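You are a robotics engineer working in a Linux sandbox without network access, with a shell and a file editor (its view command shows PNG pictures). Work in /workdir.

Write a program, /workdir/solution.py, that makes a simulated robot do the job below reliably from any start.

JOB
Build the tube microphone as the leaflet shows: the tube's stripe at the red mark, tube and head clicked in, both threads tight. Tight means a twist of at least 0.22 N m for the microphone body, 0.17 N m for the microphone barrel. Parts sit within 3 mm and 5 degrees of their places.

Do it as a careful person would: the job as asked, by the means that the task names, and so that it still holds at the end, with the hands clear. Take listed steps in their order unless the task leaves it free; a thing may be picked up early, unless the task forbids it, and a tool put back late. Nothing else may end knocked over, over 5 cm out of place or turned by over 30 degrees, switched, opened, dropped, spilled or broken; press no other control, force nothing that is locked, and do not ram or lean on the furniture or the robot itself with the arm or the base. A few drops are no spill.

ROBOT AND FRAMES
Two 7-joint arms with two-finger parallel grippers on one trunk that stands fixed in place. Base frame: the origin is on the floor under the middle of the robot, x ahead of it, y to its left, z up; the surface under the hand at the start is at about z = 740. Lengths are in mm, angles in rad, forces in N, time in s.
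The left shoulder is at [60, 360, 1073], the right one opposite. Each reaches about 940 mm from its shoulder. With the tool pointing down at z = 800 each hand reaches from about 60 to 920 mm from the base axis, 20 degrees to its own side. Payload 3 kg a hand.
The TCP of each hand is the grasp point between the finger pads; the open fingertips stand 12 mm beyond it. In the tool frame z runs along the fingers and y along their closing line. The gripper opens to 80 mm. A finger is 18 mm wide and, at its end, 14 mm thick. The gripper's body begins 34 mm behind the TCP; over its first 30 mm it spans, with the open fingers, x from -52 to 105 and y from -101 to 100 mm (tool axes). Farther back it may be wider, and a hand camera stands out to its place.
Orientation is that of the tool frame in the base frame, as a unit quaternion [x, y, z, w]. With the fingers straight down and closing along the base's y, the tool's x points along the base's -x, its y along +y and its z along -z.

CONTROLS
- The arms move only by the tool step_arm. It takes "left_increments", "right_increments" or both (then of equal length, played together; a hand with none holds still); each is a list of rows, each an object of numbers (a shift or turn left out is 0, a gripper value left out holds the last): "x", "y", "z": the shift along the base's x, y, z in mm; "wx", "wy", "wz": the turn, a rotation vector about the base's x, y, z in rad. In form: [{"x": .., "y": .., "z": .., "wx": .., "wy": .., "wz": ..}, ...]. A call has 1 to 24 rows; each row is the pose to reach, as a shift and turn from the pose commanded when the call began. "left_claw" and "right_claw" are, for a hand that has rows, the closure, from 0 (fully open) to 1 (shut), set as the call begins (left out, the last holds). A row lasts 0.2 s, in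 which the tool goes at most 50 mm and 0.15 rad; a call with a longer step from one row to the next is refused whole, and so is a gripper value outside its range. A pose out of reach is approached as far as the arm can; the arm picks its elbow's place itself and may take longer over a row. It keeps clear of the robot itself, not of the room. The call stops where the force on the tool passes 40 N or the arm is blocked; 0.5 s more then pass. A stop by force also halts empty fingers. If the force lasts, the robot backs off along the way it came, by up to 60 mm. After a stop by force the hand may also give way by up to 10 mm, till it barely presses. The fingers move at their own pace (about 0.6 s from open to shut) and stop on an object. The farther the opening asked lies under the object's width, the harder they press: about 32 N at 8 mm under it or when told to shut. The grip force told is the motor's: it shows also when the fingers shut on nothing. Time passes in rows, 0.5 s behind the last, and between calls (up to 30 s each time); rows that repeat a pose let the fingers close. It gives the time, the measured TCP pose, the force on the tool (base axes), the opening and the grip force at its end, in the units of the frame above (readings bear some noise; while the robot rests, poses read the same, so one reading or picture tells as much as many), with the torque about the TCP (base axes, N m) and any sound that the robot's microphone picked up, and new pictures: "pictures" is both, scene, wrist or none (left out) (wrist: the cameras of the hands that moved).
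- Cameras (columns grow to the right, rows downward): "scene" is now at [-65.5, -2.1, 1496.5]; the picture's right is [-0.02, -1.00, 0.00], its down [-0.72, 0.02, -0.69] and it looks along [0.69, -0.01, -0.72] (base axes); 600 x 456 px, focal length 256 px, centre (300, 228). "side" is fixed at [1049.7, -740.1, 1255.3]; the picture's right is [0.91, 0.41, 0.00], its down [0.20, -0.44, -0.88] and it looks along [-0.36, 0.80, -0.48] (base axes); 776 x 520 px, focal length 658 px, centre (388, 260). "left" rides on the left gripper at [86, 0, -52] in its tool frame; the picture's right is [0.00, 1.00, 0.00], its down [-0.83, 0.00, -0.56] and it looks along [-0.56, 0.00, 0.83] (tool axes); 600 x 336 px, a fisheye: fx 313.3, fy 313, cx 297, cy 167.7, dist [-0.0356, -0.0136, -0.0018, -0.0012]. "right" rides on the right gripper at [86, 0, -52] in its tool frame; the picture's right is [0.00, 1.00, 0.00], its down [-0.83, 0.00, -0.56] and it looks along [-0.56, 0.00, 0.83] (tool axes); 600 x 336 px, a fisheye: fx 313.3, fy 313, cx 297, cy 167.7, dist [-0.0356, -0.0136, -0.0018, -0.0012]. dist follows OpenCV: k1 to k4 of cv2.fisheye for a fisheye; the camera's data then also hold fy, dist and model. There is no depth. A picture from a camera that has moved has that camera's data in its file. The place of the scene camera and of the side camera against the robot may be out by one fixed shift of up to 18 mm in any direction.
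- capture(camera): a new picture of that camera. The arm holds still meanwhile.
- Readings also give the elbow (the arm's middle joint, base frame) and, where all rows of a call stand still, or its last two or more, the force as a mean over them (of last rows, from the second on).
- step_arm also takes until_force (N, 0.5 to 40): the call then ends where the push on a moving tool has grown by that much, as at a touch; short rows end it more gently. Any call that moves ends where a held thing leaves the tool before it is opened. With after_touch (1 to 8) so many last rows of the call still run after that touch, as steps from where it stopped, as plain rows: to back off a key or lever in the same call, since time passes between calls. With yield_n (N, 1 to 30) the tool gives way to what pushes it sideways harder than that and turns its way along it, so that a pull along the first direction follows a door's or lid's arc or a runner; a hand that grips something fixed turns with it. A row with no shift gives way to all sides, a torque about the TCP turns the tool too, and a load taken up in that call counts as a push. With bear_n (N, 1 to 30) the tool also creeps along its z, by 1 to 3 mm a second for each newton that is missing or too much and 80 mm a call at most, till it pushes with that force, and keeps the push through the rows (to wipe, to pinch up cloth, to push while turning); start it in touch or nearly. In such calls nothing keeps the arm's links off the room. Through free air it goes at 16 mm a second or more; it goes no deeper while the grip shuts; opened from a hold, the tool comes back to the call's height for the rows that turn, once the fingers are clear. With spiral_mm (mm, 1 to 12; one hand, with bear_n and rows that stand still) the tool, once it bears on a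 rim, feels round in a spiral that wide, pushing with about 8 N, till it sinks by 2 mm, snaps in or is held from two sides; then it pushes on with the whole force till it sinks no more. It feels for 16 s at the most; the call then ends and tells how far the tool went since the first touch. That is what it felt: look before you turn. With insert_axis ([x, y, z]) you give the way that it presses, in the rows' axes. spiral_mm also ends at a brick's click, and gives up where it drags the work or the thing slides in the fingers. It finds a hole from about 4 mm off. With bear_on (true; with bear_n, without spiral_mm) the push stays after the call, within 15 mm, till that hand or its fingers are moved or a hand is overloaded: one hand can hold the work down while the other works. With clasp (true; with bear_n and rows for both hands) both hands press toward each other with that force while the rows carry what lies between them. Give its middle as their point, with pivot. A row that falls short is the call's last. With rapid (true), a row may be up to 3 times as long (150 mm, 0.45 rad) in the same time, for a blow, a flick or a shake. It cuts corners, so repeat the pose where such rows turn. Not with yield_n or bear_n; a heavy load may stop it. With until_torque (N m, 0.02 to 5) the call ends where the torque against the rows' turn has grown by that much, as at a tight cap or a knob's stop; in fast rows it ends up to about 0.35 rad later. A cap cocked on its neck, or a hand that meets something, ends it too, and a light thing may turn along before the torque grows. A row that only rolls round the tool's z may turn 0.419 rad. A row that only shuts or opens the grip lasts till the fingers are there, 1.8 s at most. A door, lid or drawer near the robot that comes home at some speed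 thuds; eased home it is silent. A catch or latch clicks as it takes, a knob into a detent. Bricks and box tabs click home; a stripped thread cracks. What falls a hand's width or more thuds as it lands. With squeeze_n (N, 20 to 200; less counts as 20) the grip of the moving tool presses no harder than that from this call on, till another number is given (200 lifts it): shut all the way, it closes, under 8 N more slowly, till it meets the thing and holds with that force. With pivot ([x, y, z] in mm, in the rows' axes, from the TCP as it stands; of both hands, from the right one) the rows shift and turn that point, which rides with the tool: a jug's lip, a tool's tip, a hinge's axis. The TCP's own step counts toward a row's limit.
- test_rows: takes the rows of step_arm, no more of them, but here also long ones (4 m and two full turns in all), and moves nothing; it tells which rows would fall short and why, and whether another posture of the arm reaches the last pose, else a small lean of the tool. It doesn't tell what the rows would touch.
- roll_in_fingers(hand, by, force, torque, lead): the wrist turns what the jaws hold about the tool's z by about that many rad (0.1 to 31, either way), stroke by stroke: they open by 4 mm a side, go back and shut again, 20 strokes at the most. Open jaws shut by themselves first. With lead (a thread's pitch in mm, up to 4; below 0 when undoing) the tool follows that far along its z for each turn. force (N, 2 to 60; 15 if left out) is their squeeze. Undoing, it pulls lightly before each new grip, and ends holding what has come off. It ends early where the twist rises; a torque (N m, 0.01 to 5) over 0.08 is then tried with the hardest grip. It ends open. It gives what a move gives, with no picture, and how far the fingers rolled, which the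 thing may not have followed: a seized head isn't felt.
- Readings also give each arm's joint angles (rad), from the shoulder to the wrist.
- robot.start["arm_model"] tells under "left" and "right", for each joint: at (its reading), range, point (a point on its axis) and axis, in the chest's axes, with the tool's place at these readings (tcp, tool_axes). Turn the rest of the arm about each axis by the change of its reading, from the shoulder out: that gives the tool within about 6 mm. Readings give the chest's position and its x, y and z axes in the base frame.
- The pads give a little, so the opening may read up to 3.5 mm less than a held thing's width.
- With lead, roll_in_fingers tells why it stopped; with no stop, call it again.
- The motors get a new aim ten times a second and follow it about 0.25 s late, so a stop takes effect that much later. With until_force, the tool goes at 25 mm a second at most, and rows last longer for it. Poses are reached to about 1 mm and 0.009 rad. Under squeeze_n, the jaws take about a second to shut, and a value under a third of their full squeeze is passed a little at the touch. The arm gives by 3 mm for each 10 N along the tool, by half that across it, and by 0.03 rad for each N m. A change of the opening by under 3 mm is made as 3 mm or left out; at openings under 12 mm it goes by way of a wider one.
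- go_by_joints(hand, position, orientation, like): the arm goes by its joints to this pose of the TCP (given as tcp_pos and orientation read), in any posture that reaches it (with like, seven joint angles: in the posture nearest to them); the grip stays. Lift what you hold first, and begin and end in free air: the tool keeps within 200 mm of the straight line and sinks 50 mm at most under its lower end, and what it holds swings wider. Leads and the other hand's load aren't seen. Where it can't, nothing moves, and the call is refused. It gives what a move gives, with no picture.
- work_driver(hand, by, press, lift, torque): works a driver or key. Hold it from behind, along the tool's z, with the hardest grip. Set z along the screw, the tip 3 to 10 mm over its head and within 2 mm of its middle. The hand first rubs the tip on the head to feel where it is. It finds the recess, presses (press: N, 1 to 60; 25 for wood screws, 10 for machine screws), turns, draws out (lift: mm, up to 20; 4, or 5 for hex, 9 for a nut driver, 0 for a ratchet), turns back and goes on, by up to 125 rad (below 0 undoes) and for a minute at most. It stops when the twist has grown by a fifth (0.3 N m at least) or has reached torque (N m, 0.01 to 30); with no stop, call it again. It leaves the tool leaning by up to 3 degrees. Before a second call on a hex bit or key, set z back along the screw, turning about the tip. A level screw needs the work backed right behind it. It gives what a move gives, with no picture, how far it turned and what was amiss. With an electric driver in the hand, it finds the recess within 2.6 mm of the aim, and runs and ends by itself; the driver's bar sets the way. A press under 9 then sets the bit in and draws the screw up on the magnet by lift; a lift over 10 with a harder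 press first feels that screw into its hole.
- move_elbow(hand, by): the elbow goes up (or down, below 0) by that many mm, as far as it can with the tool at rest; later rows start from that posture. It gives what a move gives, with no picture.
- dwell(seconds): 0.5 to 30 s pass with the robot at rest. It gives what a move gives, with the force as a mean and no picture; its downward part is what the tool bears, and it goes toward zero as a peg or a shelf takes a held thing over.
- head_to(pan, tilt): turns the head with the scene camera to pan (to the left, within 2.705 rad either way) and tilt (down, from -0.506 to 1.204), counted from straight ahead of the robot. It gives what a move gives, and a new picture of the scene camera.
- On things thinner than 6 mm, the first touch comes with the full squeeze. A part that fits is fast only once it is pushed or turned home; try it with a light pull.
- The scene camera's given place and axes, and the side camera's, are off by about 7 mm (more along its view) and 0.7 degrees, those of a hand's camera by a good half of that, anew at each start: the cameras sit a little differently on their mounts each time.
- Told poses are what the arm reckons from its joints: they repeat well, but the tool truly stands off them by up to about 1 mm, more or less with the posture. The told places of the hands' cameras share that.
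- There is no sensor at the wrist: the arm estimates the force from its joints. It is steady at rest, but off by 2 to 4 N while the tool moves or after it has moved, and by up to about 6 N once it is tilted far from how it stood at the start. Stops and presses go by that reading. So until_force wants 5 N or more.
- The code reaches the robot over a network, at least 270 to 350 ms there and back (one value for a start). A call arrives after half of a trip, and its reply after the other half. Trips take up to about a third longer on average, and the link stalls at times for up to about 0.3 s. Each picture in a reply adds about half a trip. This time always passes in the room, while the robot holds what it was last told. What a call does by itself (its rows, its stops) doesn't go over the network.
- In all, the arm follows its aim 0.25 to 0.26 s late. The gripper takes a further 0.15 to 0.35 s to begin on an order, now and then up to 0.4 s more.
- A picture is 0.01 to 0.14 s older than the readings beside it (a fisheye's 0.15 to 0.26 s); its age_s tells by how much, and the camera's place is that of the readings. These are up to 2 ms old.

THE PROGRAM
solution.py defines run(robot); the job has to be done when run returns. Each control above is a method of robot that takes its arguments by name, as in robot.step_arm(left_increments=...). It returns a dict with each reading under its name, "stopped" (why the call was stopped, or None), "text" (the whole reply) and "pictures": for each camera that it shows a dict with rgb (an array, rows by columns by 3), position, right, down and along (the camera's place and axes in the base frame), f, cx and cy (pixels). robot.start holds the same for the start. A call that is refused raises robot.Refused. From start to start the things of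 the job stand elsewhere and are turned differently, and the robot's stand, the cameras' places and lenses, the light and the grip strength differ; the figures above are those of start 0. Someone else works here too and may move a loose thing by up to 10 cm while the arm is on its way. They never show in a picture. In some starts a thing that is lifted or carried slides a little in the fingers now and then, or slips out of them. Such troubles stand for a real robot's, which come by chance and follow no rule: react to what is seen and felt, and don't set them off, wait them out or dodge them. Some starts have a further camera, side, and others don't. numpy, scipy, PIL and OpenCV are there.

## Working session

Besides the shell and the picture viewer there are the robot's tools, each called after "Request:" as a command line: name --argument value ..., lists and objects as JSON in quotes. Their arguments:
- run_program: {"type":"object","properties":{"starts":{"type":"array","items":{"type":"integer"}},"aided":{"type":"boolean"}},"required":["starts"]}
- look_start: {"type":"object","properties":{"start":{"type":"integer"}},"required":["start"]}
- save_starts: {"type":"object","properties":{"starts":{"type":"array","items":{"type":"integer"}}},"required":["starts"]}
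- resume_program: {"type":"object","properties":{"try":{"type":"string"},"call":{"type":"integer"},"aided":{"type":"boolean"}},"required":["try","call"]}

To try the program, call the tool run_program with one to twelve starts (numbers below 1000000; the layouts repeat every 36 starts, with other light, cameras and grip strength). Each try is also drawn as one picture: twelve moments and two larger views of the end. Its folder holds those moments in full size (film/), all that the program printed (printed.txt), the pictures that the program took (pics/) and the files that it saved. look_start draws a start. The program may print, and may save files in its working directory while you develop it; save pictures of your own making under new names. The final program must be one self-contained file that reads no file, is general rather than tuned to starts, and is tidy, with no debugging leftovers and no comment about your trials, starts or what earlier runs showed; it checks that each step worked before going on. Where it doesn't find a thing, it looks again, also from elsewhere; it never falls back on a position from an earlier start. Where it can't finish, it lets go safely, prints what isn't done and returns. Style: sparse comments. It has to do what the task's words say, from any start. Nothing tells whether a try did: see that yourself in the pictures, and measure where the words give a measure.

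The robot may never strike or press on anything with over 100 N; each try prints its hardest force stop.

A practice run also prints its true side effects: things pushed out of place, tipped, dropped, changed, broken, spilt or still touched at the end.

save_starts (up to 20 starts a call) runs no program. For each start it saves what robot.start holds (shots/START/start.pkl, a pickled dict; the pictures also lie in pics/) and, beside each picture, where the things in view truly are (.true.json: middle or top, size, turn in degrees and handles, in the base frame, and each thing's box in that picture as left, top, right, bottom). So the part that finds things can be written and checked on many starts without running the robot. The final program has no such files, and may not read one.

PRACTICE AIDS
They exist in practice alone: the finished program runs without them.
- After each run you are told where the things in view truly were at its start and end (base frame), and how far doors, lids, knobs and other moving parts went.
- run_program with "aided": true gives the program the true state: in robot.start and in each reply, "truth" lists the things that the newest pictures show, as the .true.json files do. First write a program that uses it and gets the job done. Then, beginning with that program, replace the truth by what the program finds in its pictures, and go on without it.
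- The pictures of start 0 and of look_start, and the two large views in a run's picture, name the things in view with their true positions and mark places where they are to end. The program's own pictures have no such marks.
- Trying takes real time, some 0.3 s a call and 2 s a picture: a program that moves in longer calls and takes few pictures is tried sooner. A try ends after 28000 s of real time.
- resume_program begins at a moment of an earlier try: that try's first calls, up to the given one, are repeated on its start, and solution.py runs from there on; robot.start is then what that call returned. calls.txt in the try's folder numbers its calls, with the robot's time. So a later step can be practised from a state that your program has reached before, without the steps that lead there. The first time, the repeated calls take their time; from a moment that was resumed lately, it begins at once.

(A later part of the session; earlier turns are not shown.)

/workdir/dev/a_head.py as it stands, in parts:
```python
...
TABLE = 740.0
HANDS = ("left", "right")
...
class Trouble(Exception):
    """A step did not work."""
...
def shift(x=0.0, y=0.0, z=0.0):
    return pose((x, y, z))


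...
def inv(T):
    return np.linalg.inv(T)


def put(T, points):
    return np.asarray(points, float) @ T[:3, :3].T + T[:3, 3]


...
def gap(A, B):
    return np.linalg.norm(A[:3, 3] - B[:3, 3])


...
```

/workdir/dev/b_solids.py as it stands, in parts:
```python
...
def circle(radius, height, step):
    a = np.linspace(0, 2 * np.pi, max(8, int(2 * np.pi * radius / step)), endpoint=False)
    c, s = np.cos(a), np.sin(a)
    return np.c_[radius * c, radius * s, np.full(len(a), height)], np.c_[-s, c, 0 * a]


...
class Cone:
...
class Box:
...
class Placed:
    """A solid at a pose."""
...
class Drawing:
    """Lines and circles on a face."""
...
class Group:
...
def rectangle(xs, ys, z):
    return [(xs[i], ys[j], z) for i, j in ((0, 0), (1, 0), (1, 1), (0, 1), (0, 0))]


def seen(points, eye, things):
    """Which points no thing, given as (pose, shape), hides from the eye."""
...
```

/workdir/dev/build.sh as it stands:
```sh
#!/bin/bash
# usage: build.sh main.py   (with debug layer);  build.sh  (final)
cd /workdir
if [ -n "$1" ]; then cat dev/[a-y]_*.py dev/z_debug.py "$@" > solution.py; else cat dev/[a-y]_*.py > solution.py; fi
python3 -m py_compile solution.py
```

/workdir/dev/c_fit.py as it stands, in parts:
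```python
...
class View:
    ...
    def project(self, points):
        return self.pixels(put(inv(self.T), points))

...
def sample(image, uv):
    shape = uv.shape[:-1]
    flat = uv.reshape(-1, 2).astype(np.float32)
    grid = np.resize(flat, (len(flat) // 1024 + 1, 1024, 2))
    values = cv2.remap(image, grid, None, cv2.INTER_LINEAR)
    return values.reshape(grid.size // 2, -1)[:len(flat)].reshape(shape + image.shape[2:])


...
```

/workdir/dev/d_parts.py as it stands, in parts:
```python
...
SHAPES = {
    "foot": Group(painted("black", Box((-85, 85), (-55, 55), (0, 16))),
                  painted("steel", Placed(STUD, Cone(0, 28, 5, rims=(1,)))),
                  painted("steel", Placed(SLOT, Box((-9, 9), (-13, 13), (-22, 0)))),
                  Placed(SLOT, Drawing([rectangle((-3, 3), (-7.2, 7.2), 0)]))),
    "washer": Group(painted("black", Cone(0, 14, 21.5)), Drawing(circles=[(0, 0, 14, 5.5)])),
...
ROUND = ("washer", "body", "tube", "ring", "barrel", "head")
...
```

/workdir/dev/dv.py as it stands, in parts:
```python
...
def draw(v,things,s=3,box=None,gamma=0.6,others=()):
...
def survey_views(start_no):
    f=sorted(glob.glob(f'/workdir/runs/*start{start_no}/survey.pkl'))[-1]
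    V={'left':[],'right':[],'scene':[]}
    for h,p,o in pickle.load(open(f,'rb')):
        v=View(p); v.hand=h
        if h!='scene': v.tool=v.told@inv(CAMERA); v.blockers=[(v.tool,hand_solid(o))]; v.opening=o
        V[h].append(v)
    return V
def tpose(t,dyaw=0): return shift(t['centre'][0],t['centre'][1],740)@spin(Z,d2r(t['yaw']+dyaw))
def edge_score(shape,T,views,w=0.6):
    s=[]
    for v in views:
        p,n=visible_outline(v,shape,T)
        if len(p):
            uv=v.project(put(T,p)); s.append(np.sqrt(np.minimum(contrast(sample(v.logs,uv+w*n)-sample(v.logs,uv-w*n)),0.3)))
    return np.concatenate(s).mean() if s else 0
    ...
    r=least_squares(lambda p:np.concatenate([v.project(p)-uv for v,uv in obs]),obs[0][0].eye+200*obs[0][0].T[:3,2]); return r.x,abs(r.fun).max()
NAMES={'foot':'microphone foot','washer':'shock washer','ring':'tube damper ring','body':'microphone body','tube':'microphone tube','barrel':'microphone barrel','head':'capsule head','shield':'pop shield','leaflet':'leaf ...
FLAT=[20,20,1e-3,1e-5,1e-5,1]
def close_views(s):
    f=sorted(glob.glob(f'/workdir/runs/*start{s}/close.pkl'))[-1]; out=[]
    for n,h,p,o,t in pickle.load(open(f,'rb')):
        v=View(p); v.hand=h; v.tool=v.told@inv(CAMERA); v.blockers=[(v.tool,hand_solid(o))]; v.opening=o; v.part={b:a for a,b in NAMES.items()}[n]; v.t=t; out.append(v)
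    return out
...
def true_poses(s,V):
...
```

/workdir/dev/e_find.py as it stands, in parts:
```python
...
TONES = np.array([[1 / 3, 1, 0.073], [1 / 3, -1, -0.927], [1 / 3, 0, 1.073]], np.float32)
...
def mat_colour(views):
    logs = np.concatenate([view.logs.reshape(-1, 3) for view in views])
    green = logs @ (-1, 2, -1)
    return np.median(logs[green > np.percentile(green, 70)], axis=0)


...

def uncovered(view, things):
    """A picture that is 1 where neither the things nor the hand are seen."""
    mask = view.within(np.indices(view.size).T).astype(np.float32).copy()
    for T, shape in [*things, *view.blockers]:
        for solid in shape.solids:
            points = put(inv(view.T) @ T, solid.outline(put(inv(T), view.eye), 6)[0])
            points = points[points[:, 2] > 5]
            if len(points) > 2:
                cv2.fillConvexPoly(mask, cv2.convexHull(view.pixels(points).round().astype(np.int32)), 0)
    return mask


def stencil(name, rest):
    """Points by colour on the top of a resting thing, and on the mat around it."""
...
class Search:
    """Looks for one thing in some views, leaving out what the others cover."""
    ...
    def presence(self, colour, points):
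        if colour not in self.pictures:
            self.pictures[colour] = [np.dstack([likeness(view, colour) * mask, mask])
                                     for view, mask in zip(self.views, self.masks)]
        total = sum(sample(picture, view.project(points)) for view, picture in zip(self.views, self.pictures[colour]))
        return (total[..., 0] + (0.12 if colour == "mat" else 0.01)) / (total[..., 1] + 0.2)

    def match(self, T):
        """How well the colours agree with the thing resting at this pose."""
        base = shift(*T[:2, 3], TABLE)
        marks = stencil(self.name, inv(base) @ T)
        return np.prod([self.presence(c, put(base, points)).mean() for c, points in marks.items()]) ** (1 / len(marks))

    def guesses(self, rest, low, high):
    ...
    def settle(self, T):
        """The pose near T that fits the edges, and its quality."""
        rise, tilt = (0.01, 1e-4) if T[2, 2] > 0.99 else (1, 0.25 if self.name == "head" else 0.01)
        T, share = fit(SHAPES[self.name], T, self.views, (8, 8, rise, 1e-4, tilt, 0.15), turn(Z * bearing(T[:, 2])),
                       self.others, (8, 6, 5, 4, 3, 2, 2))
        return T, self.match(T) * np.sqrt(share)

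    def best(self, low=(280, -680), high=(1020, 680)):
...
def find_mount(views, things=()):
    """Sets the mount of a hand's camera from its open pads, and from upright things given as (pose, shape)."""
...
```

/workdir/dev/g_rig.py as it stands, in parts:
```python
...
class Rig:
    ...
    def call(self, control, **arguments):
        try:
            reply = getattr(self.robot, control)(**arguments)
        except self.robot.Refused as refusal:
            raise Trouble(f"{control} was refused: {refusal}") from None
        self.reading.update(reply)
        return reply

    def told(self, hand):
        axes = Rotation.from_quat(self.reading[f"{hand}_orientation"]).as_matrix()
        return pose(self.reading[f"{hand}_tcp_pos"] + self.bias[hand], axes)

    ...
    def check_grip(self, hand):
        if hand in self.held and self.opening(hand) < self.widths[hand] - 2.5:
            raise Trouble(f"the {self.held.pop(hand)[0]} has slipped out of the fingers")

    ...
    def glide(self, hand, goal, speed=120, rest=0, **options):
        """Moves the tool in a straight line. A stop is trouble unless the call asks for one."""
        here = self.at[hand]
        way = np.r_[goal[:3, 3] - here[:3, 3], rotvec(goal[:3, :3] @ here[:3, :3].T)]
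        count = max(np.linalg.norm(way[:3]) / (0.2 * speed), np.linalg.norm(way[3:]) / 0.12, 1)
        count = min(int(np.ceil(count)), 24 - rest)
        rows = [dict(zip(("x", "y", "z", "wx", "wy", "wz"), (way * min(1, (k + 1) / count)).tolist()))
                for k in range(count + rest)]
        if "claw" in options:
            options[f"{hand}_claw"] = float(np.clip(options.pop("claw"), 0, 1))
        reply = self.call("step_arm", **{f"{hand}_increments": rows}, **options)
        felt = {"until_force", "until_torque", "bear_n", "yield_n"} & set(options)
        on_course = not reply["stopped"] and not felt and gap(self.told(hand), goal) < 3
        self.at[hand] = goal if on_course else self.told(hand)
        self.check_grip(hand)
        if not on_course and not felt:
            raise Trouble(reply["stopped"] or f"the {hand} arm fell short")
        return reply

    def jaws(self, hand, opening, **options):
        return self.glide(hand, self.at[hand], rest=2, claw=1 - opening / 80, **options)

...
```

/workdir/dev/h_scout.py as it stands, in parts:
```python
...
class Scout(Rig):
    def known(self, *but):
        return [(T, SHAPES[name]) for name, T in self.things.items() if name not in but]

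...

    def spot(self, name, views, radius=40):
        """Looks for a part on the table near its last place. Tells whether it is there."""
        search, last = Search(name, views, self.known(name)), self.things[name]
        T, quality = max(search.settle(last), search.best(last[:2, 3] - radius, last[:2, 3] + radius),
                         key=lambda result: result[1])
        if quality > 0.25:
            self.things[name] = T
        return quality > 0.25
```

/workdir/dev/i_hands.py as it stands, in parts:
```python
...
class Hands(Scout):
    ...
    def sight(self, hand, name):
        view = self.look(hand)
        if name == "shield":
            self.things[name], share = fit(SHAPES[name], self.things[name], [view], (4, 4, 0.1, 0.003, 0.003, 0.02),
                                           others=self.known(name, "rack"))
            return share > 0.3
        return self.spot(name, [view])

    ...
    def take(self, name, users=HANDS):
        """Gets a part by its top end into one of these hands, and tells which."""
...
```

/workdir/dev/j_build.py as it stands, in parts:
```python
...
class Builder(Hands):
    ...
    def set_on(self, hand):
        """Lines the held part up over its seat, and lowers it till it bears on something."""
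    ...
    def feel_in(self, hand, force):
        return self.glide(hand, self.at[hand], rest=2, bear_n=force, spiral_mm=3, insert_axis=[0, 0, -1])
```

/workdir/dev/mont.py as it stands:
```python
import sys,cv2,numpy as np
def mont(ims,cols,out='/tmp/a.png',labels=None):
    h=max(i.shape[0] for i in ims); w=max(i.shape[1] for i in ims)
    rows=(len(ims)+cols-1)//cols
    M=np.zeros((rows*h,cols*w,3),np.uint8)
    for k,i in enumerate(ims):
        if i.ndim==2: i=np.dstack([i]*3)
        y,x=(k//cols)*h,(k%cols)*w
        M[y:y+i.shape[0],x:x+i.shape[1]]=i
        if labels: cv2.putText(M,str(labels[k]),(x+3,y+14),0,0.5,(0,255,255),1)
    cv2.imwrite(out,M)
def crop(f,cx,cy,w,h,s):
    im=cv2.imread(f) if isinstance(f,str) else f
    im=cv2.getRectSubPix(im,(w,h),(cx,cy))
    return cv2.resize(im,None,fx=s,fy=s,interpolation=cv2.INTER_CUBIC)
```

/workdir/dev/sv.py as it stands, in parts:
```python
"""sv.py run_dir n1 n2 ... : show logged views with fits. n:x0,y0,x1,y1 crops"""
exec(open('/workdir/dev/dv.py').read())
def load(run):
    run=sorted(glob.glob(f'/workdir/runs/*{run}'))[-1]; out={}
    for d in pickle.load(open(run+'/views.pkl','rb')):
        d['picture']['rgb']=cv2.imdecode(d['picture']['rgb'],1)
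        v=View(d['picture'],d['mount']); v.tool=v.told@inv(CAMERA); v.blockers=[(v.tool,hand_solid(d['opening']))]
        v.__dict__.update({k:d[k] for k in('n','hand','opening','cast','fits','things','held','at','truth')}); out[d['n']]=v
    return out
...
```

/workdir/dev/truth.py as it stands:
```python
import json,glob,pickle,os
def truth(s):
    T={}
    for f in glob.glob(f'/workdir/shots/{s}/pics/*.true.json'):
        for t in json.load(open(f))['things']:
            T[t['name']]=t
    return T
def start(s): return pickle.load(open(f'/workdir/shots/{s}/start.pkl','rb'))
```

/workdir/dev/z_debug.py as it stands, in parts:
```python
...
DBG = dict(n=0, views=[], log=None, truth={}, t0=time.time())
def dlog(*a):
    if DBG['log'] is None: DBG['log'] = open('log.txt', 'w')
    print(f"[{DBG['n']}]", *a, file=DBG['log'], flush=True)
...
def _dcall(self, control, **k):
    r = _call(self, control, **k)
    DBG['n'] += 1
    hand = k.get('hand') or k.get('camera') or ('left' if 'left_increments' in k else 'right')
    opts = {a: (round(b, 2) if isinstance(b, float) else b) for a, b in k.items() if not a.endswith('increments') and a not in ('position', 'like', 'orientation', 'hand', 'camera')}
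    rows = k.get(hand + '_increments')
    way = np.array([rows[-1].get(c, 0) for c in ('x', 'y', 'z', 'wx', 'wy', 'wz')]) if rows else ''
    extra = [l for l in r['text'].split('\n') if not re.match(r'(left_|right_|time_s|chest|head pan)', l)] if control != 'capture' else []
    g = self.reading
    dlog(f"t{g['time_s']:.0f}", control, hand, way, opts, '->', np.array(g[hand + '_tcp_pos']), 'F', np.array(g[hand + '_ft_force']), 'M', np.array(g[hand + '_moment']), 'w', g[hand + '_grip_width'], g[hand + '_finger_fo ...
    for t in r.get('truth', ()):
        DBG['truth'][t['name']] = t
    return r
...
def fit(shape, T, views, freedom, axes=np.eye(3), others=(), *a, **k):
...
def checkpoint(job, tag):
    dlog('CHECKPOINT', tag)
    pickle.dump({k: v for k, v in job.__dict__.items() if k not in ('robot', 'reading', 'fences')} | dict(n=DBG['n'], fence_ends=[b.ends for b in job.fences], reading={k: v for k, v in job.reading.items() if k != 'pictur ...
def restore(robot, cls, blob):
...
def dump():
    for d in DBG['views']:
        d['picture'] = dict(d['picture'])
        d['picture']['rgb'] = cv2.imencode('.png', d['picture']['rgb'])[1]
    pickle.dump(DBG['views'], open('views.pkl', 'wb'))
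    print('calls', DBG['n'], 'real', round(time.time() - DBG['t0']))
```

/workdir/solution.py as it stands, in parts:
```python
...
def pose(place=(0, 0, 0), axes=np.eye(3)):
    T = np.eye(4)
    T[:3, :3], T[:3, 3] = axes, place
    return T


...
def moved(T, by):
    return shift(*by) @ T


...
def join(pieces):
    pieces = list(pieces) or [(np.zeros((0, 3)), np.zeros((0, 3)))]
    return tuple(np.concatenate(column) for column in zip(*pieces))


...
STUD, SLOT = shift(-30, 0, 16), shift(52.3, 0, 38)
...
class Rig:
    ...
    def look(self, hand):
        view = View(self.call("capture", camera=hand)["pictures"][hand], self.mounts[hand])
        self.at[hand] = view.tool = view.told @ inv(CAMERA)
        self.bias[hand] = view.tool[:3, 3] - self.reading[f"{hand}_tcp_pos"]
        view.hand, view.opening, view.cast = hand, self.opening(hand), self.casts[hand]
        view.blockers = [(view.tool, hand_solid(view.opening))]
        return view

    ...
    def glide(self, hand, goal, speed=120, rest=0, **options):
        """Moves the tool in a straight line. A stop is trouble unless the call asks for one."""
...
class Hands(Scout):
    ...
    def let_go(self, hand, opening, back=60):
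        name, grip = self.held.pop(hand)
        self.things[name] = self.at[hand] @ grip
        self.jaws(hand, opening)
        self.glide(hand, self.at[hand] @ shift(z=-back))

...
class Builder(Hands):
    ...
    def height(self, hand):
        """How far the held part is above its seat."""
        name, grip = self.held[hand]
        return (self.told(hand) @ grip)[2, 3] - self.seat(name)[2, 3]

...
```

View /tmp/a.png

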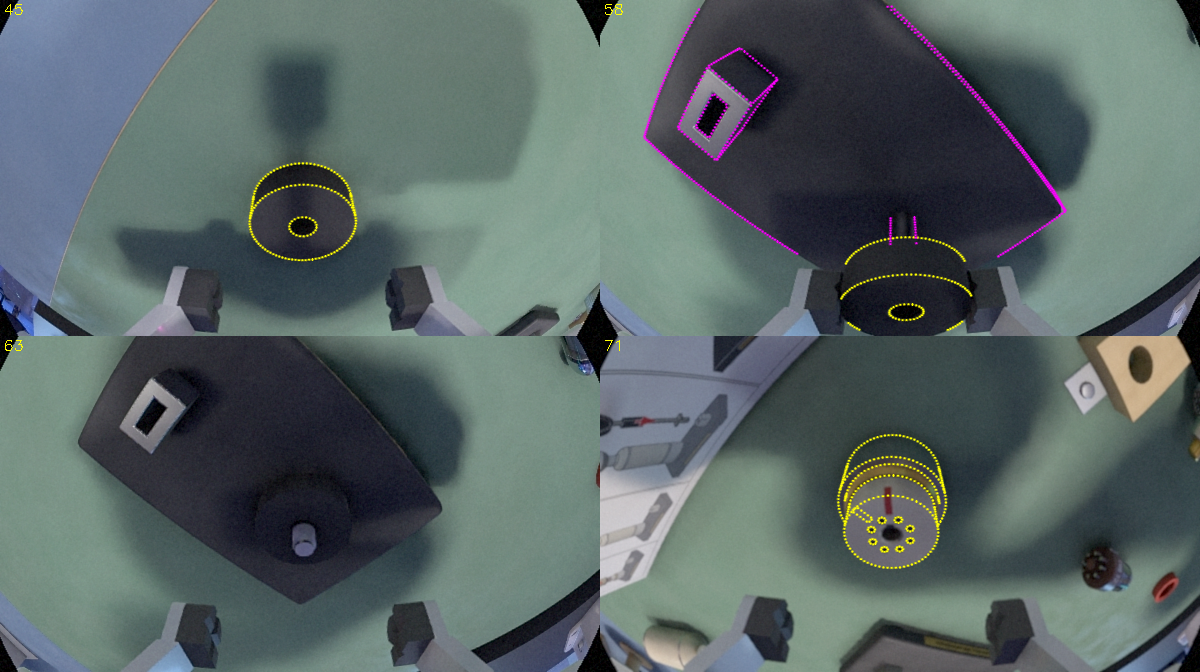

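```bash
cd /workdir; cat > /tmp/t.py <<'E'
__name__='x'
exec(open('/workdir/dev/sv.py').read())
for r,n in (('start83',71),('start97',72)):
    v=load(r)[n]; T=v.things['body']; S=Search('body',[v],[(t,SHAPES[k]) for k,t in v.things.items() if k!='body'])
    T,q=S.settle(T); base=shift(*T[:2,3],TABLE)
    for c,p in stencil('body',inv(base)@T).items():
        w=put(base,p); print(c,len(p),S.presence(c,w).mean().round(2),np.percentile((sample(v.logs,v.project(w))-v.cast)@TONES,(25,50,75),axis=0).T.ravel())
    print(q,S.match(T))
E
python3 /tmp/t.py;  grep -v "go_by_joints" runs/010_start97/log.txt | sed 's/[a-z]* joints allow[^]]*]//' | cut -c1-420 | tail -n 22
```

```text
brass 40 0.24 [-0.76 -0.64 -0.39  0.23  0.24  0.36 -0.48 -0.02  0.17]
white 40 0.28 [-0.45 -0.38 -0.36  0.23  0.23  0.24  0.15  0.16  0.17]
mat 40 0.25 [-1.11 -1.01 -0.78 -0.03 -0.    0.22 -0.07 -0.04  0.04]
0.21580506106345285 0.25483483
brass 40 0.2 [-0.71 -0.45 -0.21  0.2   0.23  0.41 -0.54 -0.05  0.19]
white 40 0.33 [-0.28 -0.22 -0.16  0.19  0.2   0.21  0.18  0.22  0.25]
mat 40 0.35 [-0.81 -0.58 -0.26 -0.01  0.03  0.23 -0.07 -0.03  0.09]
0.20066473429729623 0.28445446
[59] t108 capture left  {} -> [493.8  74.9 802.7] F [-0.3  0.  -0.4] M [ 0.28 -0.15 -0.11] w 41.1 28.4 
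[59]    fit washer check_load 0.68 at [494.54  75.56 789.75] moved [-0.1   0.03  0.04] [-0.01 -0.15  0.  ]
[59]    fit group sight_work 0.78 at [492.27  45.09 740.87] moved [-0.03  0.22  0.25] [0.   0.   0.07]
[60] t110 step_arm left [-0.13 -0.59  0.12  0.   -0.   -0.  ] {} -> [493.8  74.1 802.8] F [-0.4 -0.3 -0.8] M [ 0.13  0.01 -0.31] w 41.1 27.9 
[61] t111 step_arm left [  0.   0. -35.   0.   0.   0.] {'until_force': 7} -> [494.2  73.9 796.8] F [-0.9 -0.5  0.4] M [ 0.18 -0.31 -0.2 ] w 41.1 28.4  stopped in row 4 (left hand): the force on the tool changed by as much as was asked; the commanded pose now lies on the row's line, as far along as the tool got
[61] height 26.975609745066095
[61] CHECKPOINT set_washer
[62] t120 step_arm left [0. 0. 0. 0. 0. 0.] {'bear_n': 10, 'spiral_mm': 3, 'insert_axis': [0, 0, -1]} -> [493.2  75.  771.7] F [0.2 0.5 0.4] M [ 0.07 -0.11 -0.28] w 40.6 26.9  the left tool went since the first touch: [-1.2, 0.9, -0.7] stopped in row 3 (left hand): it sank and bears again, or is held from two sides; the commanded pose is now the measured one
[62] height 1.8775590140045324
[63] t122 step_arm left [0. 0. 0. 0. 0. 0.] {'left_claw': 0.25} -> [493.2  75.  771.7] F [-0.1  0.7  0.2] M [ 0.07 -0.1  -0.27] w 59.7 0.1 
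[64] t124 step_arm left [-0.69  0.22 60.    0.    0.    0.  ] {} -> [493.1  75.5 831.2] F [-0.4  0.2 -1.3] M [ 0.06  0.   -0.13] w 59.7 0.0 
[65] t124 capture left  {} -> [493.1  75.5 831.2] F [-0.4  0.2 -1.3] M [ 0.06  0.   -0.13] w 59.7 0.0 
[65]    choose body left w52 cost 0.00
[66] t126 step_arm left [0. 0. 0. 0. 0. 0.] {'left_claw': 0.15} -> [493.1  75.2 831. ] F [-0.5  0.2 -1.1] M [ 0.06  0.01 -0.15] w 67.7 0.0 
[69] t129 capture left  {} -> [651.8 114.6 839.7] F [-1.1  0.4  0.6] M [ 0.   -0.33 -0.02] w 67.7 0.1 
[69]    best body q 0.19 [654.85 111.14 740.  ] hd -2 tilt 0
[69]    spot body True [650.63 113.64 740.  ] hd 4 tilt 0
[70] t132 step_arm left [-1.71 -1.56  0.01 -0.    0.    0.  ] {} -> [649.5 113.9 839.6] F [-0.7 -0.5  0.5] M [ 0.   -0.12 -0.27] w 67.7 0.1 
[71] t133 step_arm left [  0.  -0. -40.   0.   0.   0.] {} -> [649.9 113.7 800. ] F [-0.2 -0.2 -0.8] M [ 0.08  0.02 -0.07] w 67.7 0.1 
[72] t133 capture left  {} -> [649.9 113.7 800. ] F [-0.2 -0.2 -0.8] M [ 0.08  0.02 -0.07] w 67.7 0.1 
[72]    best body q 0.13 [686.51  77.73 765.71] hd 121 tilt 90
[72]    spot body False [650.63 113.64 740.  ] hd 4 tilt 0
```

```bash
cd /workdir; cat > dev/resume.sh <<'E'
#!/bin/bash
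# usage: resume.sh main.py checkpoint.pkl
cd /workdir; dev/build.sh $1; echo "BLOB='$(base64 -w0 $2)'" >> solution.py
E
chmod +x dev/resume.sh
python3 - <<'E'
s=open('/workdir/dev/z_debug.py').read()
s=s.replace("""' '.join(extra))""","""re.sub(r"\\w+ joints allow[^]]*]|the commanded pose.*", '', ' '.join(extra)))""")
open('/workdir/dev/z_debug.py','w').write(s)
E
cat > dev/main_b.py <<'E'
def run(robot):
    job=restore(robot,Builder,BLOB); hand='left'
    try:
        for f in (12,20,30):
            r=job.glide(hand,moved(job.at[hand],-12*Z),10,rest=2,until_force=f); dlog(job.height(hand), DBG['truth']['shock washer'], r.keys())
            job.glide(hand,moved(job.at[hand],2*Z),10,until_force=40); job.look(hand); dlog(DBG['truth']['shock washer'])
        job.let_go(hand,60); job.look(hand); dlog(DBG['truth']['shock washer'])
    except Trouble as e:
        print('TROUBLE',e)
    finally: dump()
E
dev/resume.sh dev/main_b.py runs/010_start83/cp_60_set_washer.pkl; sed -n 58,62p runs/010_start83/calls.txt
python3 - <<'E'
exec(open('/workdir/dev/dv.py').read())
ims=[]
for s in (42,43,47,49):
    for v in [v for v in close_views(s) if v.part=='foot'][:2]:
        F=tpose(v.t['microphone foot']); c=v.project(put(F@STUD,[0,0,10]))
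        ims.append((255*(crop(v.picture['rgb'][...,::-1].copy(),*c,70,70,4)/255)**0.5).astype('uint8'))
mont(ims,4)
E
```

```text
58 99.2 s capture
59 100.7 s step_arm
60 104.1 s step_arm
61 105.9 s step_arm
62 107.3 s step_arm
```

Request:
resume_program --try "010_start83" --call 60 --aided true

```text
start 83: the program ran to its end; ended at 118 s after 11 calls; force stops 0; side effects: none; picture: runs/011_start83/film.png
truly, at the start (base frame, mm): microphone foot middle [561.0, 23.0, 762.0], turned 16.0 degrees; shock washer middle [563.0, 390.0, 747.0], turned 122.0 degrees; tube damper ring middle [429.0, -233.0, 746.0], turned 4.0 degrees; pop shield middle [710.0, -382.0, 852.0], turned -90.0 degrees; microphone body middle [743.0, -107.0, 764.0], turned 48.0 degrees; microphone tube middle [570.0, -175.0, 756.0], turned -103.0 degrees; microphone barrel middle [783.0, 238.0, 766.0], turned 54.0 degrees; capsule head middle [634.0, -312.0, 765.0], turned 100.0 degrees
truly, at the end (base frame, mm): microphone foot middle [561.0, 23.0, 762.0], turned 16.0 degrees; shock washer middle [532.0, 15.0, 766.0], turned 48.0 degrees; tube damper ring middle [429.0, -233.0, 746.0], turned 4.0 degrees; pop shield middle [710.0, -382.0, 852.0], turned -90.0 degrees; microphone body middle [743.0, -107.0, 764.0], turned 48.0 degrees; microphone tube middle [570.0, -175.0, 756.0], turned -103.0 degrees; microphone barrel middle [783.0, 238.0, 766.0], turned 54.0 degrees; capsule head middle [634.0, -312.0, 765.0], turned 100.0 degrees; leaflet middle [926.0, -75.0, 873.0], turned -96.0 degrees
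TROUBLE the left arm fell short
calls 71 real 75
```

View /tmp/a.png

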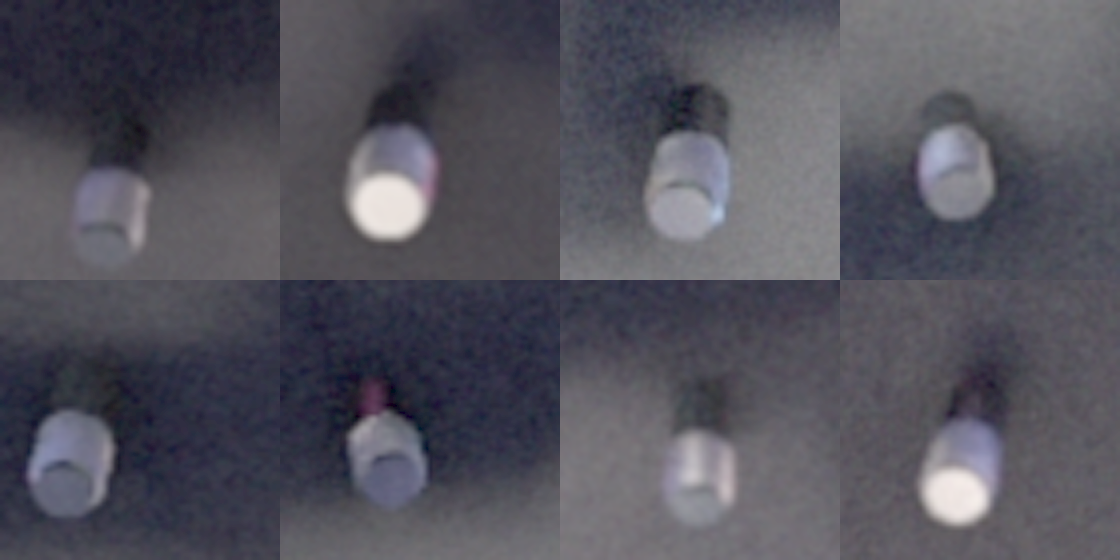

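```bash
cd /workdir; cut -c1-420 runs/011_start83/log.txt
```

```text
[61] t106 step_arm left [  0.   0. -12.   0.   0.   0.] {'until_force': 12} -> [532.3  14.9 772.3] F [-0.9 -0.6  1.4] M [ 0.14 -0.04  0.02] w 41.2 38.5  stopped in row 4 (left hand): the force on the tool changed by as much as was asked; 
[61] 2.0878873849477486 {'name': 'shock washer', 'centre': [532.0, 15.0, 766.0], 'size': [42.0, 42.0, 14.0], 'yaw': 48.0, 'tilt': 0, 'foot_top_z': [759.0, 773.0]} dict_keys(['stopped', 'text', 'time_s', 'left_tcp_pos', 'left_orientation', 'left_ft_force', 'left_moment', 'left_grip_width', 'left_finger_force', 'left_joint angles', 'left_elbow', 'right_tcp_pos', 'right_orientation', 'right_ft_force', 'right_moment', 'r
[62] t107 step_arm left [0. 0. 2. 0. 0. 0.] {'until_force': 40} -> [532.1  15.3 774. ] F [-1.3 -2.  -0.1] M [ 0.08 -0.1   0.09] w 41.2 39.3 
[63] t107 capture left  {} -> [532.1  15.3 774. ] F [-1.3 -2.  -0.1] M [ 0.08 -0.1   0.09] w 41.2 39.3 
[63] {'name': 'shock washer', 'centre': [532.0, 15.0, 768.0], 'size': [42.0, 42.0, 14.0], 'yaw': 48.0, 'tilt': 0, 'foot_top_z': [761.0, 775.0]}
[64] t109 step_arm left [  0.   0. -12.   0.   0.   0.] {'until_force': 20} -> [532.4  15.1 772.3] F [-1.7 -0.2  1.5] M [ 0.18 -0.08  0.08] w 41.2 38.9  stopped in row 7 (left hand): the force on the tool changed by as much as was asked; 
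[64] 1.805778148957188 {'name': 'shock washer', 'centre': [532.0, 15.0, 766.0], 'size': [42.0, 42.0, 14.0], 'yaw': 48.0, 'tilt': 0, 'foot_top_z': [759.0, 773.0]} dict_keys(['stopped', 'text', 'time_s', 'left_tcp_pos', 'left_orientation', 'left_ft_force', 'left_moment', 'left_grip_width', 'left_finger_force', 'left_joint angles', 'left_elbow', 'right_tcp_pos', 'right_orientation', 'right_ft_force', 'right_moment', 'ri
[65] t110 step_arm left [0. 0. 2. 0. 0. 0.] {'until_force': 40} -> [532.4  15.  774.3] F [-0.9 -0.3  0.4] M [ 0.14 -0.12  0.05] w 41.2 39.0 
[66] t110 capture left  {} -> [532.4  15.  774.3] F [-0.9 -0.3  0.4] M [ 0.14 -0.12  0.05] w 41.2 39.0 
[66] {'name': 'shock washer', 'centre': [532.0, 15.0, 768.0], 'size': [42.0, 42.0, 14.0], 'yaw': 48.0, 'tilt': 0, 'foot_top_z': [761.0, 775.0]}
[67] t113 step_arm left [  0.   0. -12.   0.   0.   0.] {'until_force': 30} -> [532.6  14.7 772.1] F [-9.3  6.3 23.8] M [ 0.28 -0.06 -0.02] w 41.2 39.1 
[67] 1.4848198445914704 {'name': 'shock washer', 'centre': [532.0, 15.0, 766.0], 'size': [42.0, 42.0, 14.0], 'yaw': 48.0, 'tilt': 0, 'foot_top_z': [759.0, 773.0]} dict_keys(['stopped', 'text', 'time_s', 'left_tcp_pos', 'left_orientation', 'left_ft_force', 'left_mean force', 'left_moment', 'left_grip_width', 'left_finger_force', 'left_joint angles', 'left_elbow', 'right_tcp_pos', 'right_orientation', 'right_ft_force',
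[68] t114 step_arm left [0. 0. 2. 0. 0. 0.] {'until_force': 40} -> [532.6  14.7 772.1] F [-7.8  5.2 19.6] M [ 0.04  0.03 -0.02] w 41.2 38.8 
[69] t114 capture left  {} -> [532.6  14.7 772.1] F [-7.8  5.2 19.6] M [ 0.04  0.03 -0.02] w 41.2 38.8 
[69] {'name': 'shock washer', 'centre': [532.0, 15.0, 766.0], 'size': [42.0, 42.0, 14.0], 'yaw': 48.0, 'tilt': 0, 'foot_top_z': [759.0, 773.0]}
[70] t117 step_arm left [0. 0. 0. 0. 0. 0.] {'left_claw': 0.25} -> [532.7  14.8 772.1] F [-0.6 -0.3  0.7] M [ 0.09 -0.09  0.04] w 60.3 0.1 
[71] t118 step_arm left [-0.02 -0.06 60.    0.    0.    0.  ] {} -> [532.3  14.8 824.4] F [-0.8 -0.8 -0.2] M [ 0.06 -0.08 -0.06] w 60.3 0.0 
```

```bash
cd /workdir; ls runs/011_start83/film | tail -5; cat > /tmp/t.py <<'E'
exec(open('/workdir/dev/dv.py').read())
M=pickle.load(open('/workdir/dev/mounts.pkl','rb'))
items=[]
for s in (42,43,47,49,53,61):
    V=survey_views(s); m={h:find_mount(V[h]) for h in HANDS}
    for h in HANDS:
        vs=[v for v in close_views(s) if v.part=='foot' and v.hand==h]
        for v in vs: v.mount=M.get((s,h),m[h]) if isinstance(M,dict) else m[h]
        if len(vs)>1: items.append([tpose(vs[0].t['microphone foot']),vs,(3,3,.5,1e-4,1e-4,.03)])
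def make(a,b,z0,z1,top,st,r,sx):
    return Group(Box((-a,a),(-b,b),(z0,z1)),Placed(shift(-30,0,0),Cone(z1,st,r,rims=(1,))),Box((sx-9,sx+9),(-13,13),(z1,top)),Placed(shift(sx,0,top),Drawing([rectangle((-3,3),(-7.2,7.2),0)])))
p=dict(a=85,b=55,z0=0,z1=16,top=38,st=44,r=5,sx=52.3)
for it in items: it[0]=fit(make(**p),*it)[0]
print([round(it[0][2,3],1) for it in items])
for k in('z0','z1','top','st','a','b'):
    xs=p[k]+np.arange(-3,4.1,.5); print(k,[int(1000*np.mean([edge_score(make(**{**p,k:x}),T,vs) for T,vs,_ in items])) for x in xs])
ims=[draw(v,[(it[0],make(**p))],s=2,box=300) for it in items[:2] for v in it[1][:2]]
mont(ims,2)
E
python3 /tmp/t.py
```

```text
07_84s.png
08_90s.png
09_101s.png
10_107s.png
11_118s.png
[np.float64(740.3), np.float64(740.2), np.float64(740.1), np.float64(740.0), np.float64(740.4), np.float64(740.2), np.float64(740.2), np.float64(740.2), np.float64(740.9), np.float64(740.4), np.float64(740.0), np.float64(740.5)]
z0 [406, 407, 408, 409, 409, 410, 411, 412, 412, 413, 414, 415, 415, 416, 416]
z1 [353, 363, 375, 388, 400, 408, 411, 409, 401, 388, 371, 354, 339, 327, 317]
top [392, 395, 400, 405, 408, 410, 411, 411, 410, 407, 403, 399, 394, 391, 387]
st [408, 409, 409, 410, 410, 411, 411, 411, 410, 410, 409, 408, 408, 407, 406]
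a [361, 369, 376, 382, 392, 404, 411, 407, 392, 376, 362, 352, 345, 340, 337]
b [347, 361, 373, 382, 396, 410, 411, 399, 377, 354, 336, 326, 321, 317, 312]
```

```bash
cd /workdir; ls runs/00[2-7]*/ | head -70 | tr '\n' ' '; python3 - <<'E'
exec(open('/workdir/dev/dv.py').read())
im=cv2.imread('runs/011_start83/film.png'); print(im.shape); h=im.shape[0]
cv2.imwrite('/tmp/a.png',im[int(h*.55):])
E
```

```text
runs/002_start1/: pics  runs/004_start12/: calls.txt film film.png leaf0.pkl leaf0.png leaf1.pkl leaf1.png leaf2.pkl leaf2.png leaf3.pkl leaf3.png leaf4.pkl leaf4.png leaf5.pkl leaf5.png leaf6.pkl leaf6.png pics printed.txt solution.py  runs/005_start12/: barrel0.pkl barrel0.png barrel1.pkl barrel1.png barrel2.pkl barrel2.png barrel3.pkl barrel3.png body0.pkl body0.png body1.pkl body1.png body2.pkl body2.png body3.pkl body3.png calls.txt film film.png foot0.pkl foot0.png foot1.pkl foot1.png foot2.pkl foot2.png foot3.pkl foot3.png head0.pkl head0.png head1.pkl head1.png head2.pkl head2.png pics pop0.pkl pop0.png pop1.pkl pop1.png printed.txt rack0.pkl rack0.png rack1.pkl rack1.png ring0.pkl (1000, 1280, 3)
```

View /tmp/a.png

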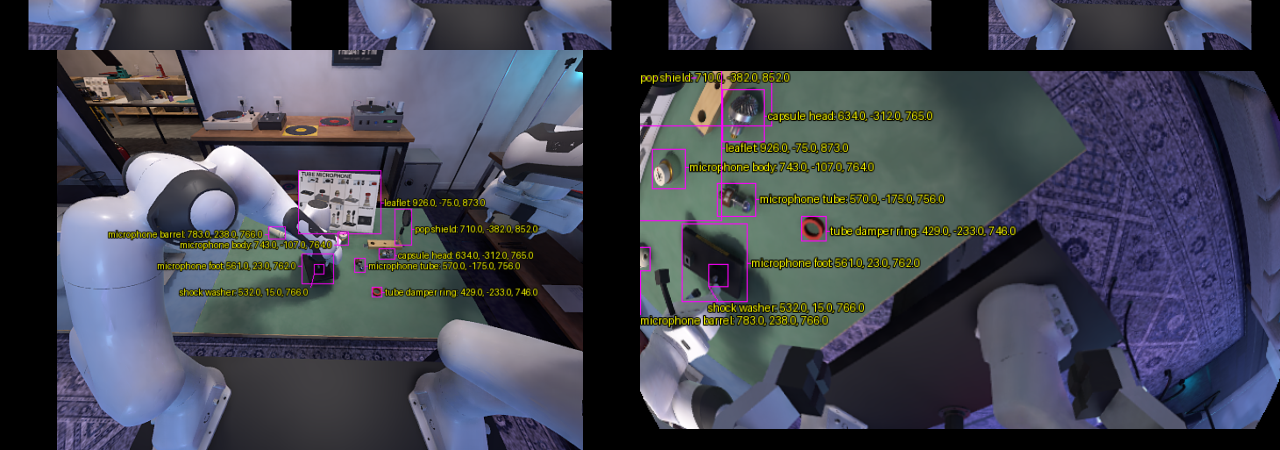

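```bash
cd /workdir; python3 - <<'E'
exec(open('/workdir/dev/dv.py').read())
mont([cv2.resize(cv2.imread(f'runs/004_start12/leaf{k}.png'),(600,336)) for k in (1,2,3,4)],2)
E
```

```text
(no output)
```

View /tmp/a.png

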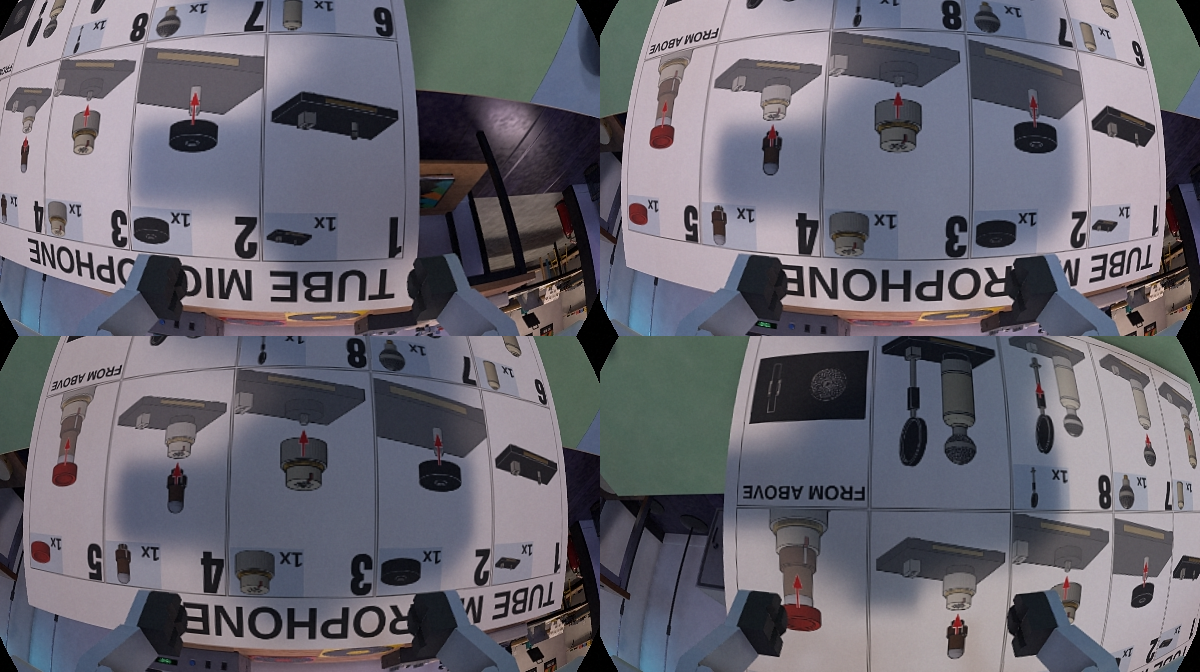

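```bash
cd /workdir; python3 - <<'E'
s=open('dev/g_rig.py').read()
old=s[s.index('        felt = {"until_force"'):s.index('        return reply\n\n    def jaws')]
new='''        felt = {"until_force", "bear_n"} & set(options)
        on_course = not reply["stopped"] and "bear_n" not in options and (felt or gap(self.told(hand), goal) < 3)
        self.at[hand] = goal if on_course else self.told(hand)
        self.check_grip(hand)
        if not on_course and not felt:
            raise Trouble(reply["stopped"] or f"the {hand} arm fell short")
'''
s=s.replace(old,new); open('dev/g_rig.py','w').write(s)

s=open('dev/e_find.py').read()
s=s.replace('''def uncovered(''','''def light_at(view, place):
    """The mat's colour in the light around this place."""
    tones = (sample(view.logs, view.project(circle(45, TABLE, 2)[0] + (*place[:2], 0))) - view.cast) @ TONES
    green = np.linalg.norm(tones[:, 1:], axis=1) < 0.12
    return view.cast + (min(np.median(tones[green, 0]) + 0.2, 0) if green.sum() > 10 else 0)


def uncovered(''',1)
s=s.replace('''        marks = stencil(self.name, inv(base) @ T)
        return np.prod([self.presence(c, put(base, points)).mean() for c, points in marks.items()]) ** (1 / len(marks))
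''','''        marks = {colour: put(base, points) for colour, points in stencil(self.name, inv(base) @ T).items()}
        if len(self.views) == 1:
            marks = {colour: points[seen(points + 2 * Z, self.views[0].eye, [(T, SHAPES[self.name])])]
                     for colour, points in marks.items()}
        shares = [self.presence(colour, points).mean() for colour, points in marks.items() if len(points)]
        return np.prod(shares) ** (1 / len(shares))
''')
open('dev/e_find.py','w').write(s)
E
cat > /tmp/t.py <<'E'
__name__='x'
exec(open('/workdir/dev/sv.py').read())
from collections import defaultdict
R=defaultdict(list); rnd=np.random.default_rng(0)
for s in map(int,sys.argv[1:]):
    V=survey_views(s); views=V['left']+V['right']; P=true_poses(s,views); m={h:find_mount(V[h]) for h in HANDS}; c={h:mat_colour(V[h]) for h in HANDS}
    for v in close_views(s):
        n=v.part
        if n not in ROUND: continue
        v.mount=m[v.hand]; v.cast=c[v.hand]; v.cast=light_at(v,P[n][:3,3])
        S=Search(n,[v],[(T,SHAPES[k]) for k,T in P.items() if k!=n]); T,q=S.settle(P[n]); mt=S.match(T)
        R[n,'true'].append((mt,(q/mt)**2))
        a=rnd.uniform(0,6.3); T,q=S.settle(moved(P[n],25*np.array([np.cos(a),np.sin(a),0]))); mt=S.match(T)
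        if gap(T,P[n])>8: R[n,'false'].append((mt,(q/mt)**2))
for k,x in R.items():
    x=np.array(x); print(k,len(x),'match',np.percentile(x[:,0],(0,20,50,100)),'share',np.percentile(x[:,1],(0,20,50,100)),'q',np.percentile(x[:,0]*x[:,1]**.5,(0,20,50,100)),'q2',np.percentile(x[:,0]**.5*x[:,1],(0,20,50,100)))
E
python3 /tmp/t.py 42 43 47 49 53 61
```

```text
('body', 'true') 36 match [0.39 0.51 0.57 0.66] share [0.22 0.71 0.76 0.91] q [0.25 0.42 0.49 0.59] q2 [0.16 0.51 0.57 0.66]
('body', 'false') 36 match [0.1  0.18 0.26 0.37] share [0.07 0.1  0.11 0.25] q [0.03 0.06 0.08 0.14] q2 [0.02 0.04 0.06 0.14]
('washer', 'true') 12 match [0.17 0.29 0.46 0.8 ] share [0.05 0.49 0.54 0.76] q [0.04 0.24 0.33 0.61] q2 [0.02 0.31 0.38 0.54]
('washer', 'false') 12 match [0.16 0.2  0.27 0.52] share [0.03 0.07 0.14 0.36] q [0.05 0.07 0.09 0.2 ] q2 [0.02 0.04 0.07 0.18]
('barrel', 'true') 24 match [0.36 0.44 0.61 0.8 ] share [0.53 0.77 0.84 0.95] q [0.33 0.38 0.56 0.68] q2 [0.47 0.51 0.63 0.77]
('barrel', 'false') 24 match [0.13 0.29 0.47 0.66] share [0.04 0.07 0.1  0.32] q [0.05 0.09 0.15 0.33] q2 [0.02 0.04 0.06 0.24]
('ring', 'true') 12 match [0.41 0.49 0.55 0.65] share [0.55 0.65 0.69 0.77] q [0.35 0.41 0.43 0.55] q2 [0.41 0.46 0.49 0.6 ]
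('ring', 'false') 12 match [0.17 0.21 0.27 0.37] share [0.09 0.1  0.13 0.29] q [0.07 0.07 0.1  0.17] q2 [0.05 0.05 0.06 0.16]
('tube', 'true') 24 match [0.18 0.32 0.39 0.58] share [0.41 0.57 0.64 0.79] q [0.14 0.25 0.31 0.52] q2 [0.26 0.36 0.39 0.6 ]
('tube', 'false') 24 match [0.09 0.12 0.15 0.39] share [0.1  0.15 0.2  0.41] q [0.04 0.05 0.07 0.16] q2 [0.04 0.05 0.08 0.18]
('head', 'true') 23 match [0.25 0.36 0.42 0.65] share [0.31 0.59 0.8  0.85] q [0.19 0.32 0.36 0.57] q2 [0.2  0.42 0.5  0.65]
('head', 'false') 23 match [0.1  0.14 0.16 0.48] share [0.1  0.15 0.2  0.29] q [0.03 0.06 0.07 0.22] q2 [0.03 0.06 0.08 0.17]
```

```bash
cd /workdir; python3 - <<'E'
s=open('dev/e_find.py').read()
s=s.replace('''        return T, self.match(T) * np.sqrt(share)
''','''        match = self.match(T)
        return T, np.sqrt(match * share * (share if len(self.views) == 1 else match))  # close up, edges tell more
''')
open('dev/e_find.py','w').write(s)
s=open('dev/h_scout.py').read()
s=s.replace('''    def spot(self, name, views, radius=40):
        """Looks for a part on the table near its last place. Tells whether it is there."""
        search, last = Search(name, views, self.known(name)), self.things[name]
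''','''    def spot(self, name, view, radius=40):
        """Looks for a part on the table near its last place. Tells whether it is there."""
        last = self.things[name]
        view.cast = light_at(view, last[:3, 3])
        search = Search(name, [view], self.known(name))
''')
open('dev/h_scout.py','w').write(s)
s=open('dev/i_hands.py').read()
s=s.replace("self.spot(name, [view])","self.spot(name, view)")
open('dev/i_hands.py','w').write(s)
E
cat > dev/main_b.py <<'E'
def run(robot):
    job=restore(robot,Builder,BLOB); hand='left'
    try:
        job.let_go(hand,60); job.built.append('washer')
        job.jaws(hand,0); R=job.at[hand][:3,:3]
        for p in ((5,30,0),(5,75,0),(-30,14,0)):
            T=pose(put(job.things['foot'],p),R)
            job.glide(hand,moved(T,80*Z)); job.glide(hand,moved(T,5*Z),15,until_force=8 if p[0]>0 else 38); dlog('touch',p,job.told(hand)[2,3]); job.glide(hand,moved(T,80*Z))
        job.look(hand); dlog(DBG['truth']['shock washer'])
        name='body'
        hand=job.take(name); checkpoint(job,'took_'+name)
        h=job.set_on(hand); dlog('height',h); checkpoint(job,'set_'+name)
        job.feel_in(hand,10); dlog('height',job.height(hand)); checkpoint(job,'felt_'+name)
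        job.look(hand); dlog(DBG['truth']['microphone body'])
        for k in range(4):
            job.call('roll_in_fingers',hand=hand,by=6.28,force=15,torque=0.35,lead=2.0); job.at[hand]=job.told(hand); job.look(hand); dlog(DBG['truth']['microphone body'])
    except Trouble as e:
        print('TROUBLE',e)
    finally: dump()
E
dev/resume.sh dev/main_b.py runs/010_start83/cp_60_set_washer.pkl
```

```text
(no output)
```

Request:
resume_program --try "010_start83" --call 60 --aided true

```text
start 83: the program ran to its end; ended at 290 s after 48 calls; force stops 1, the hardest at 45 N; side effects: none; picture: runs/012_start83/film.png
truly, at the start (base frame, mm): microphone foot middle [561.0, 23.0, 762.0], turned 16.0 degrees; shock washer middle [563.0, 390.0, 747.0], turned 122.0 degrees; tube damper ring middle [429.0, -233.0, 746.0], turned 4.0 degrees; pop shield middle [710.0, -382.0, 852.0], turned -90.0 degrees; microphone body middle [743.0, -107.0, 764.0], turned 48.0 degrees; microphone tube middle [570.0, -175.0, 756.0], turned -103.0 degrees; microphone barrel middle [783.0, 238.0, 766.0], turned 54.0 degrees; capsule head middle [634.0, -312.0, 765.0], turned 100.0 degrees
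truly, at the end (base frame, mm): microphone foot middle [560.0, 23.0, 762.0], turned 16.0 degrees; shock washer middle [532.0, 14.0, 766.0], turned 48.0 degrees; tube damper ring middle [429.0, -233.0, 746.0], turned 4.0 degrees; pop shield middle [710.0, -382.0, 852.0], turned -90.0 degrees; microphone body middle [531.0, 15.0, 797.0], turned 97.0 degrees; microphone tube middle [570.0, -175.0, 756.0], turned -103.0 degrees; microphone barrel middle [783.0, 238.0, 766.0], turned 54.0 degrees; capsule head middle [634.0, -312.0, 765.0], turned 100.0 degrees; leaflet middle [926.0, -75.0, 873.0], turned -96.0 degrees
calls 108 real 176
```

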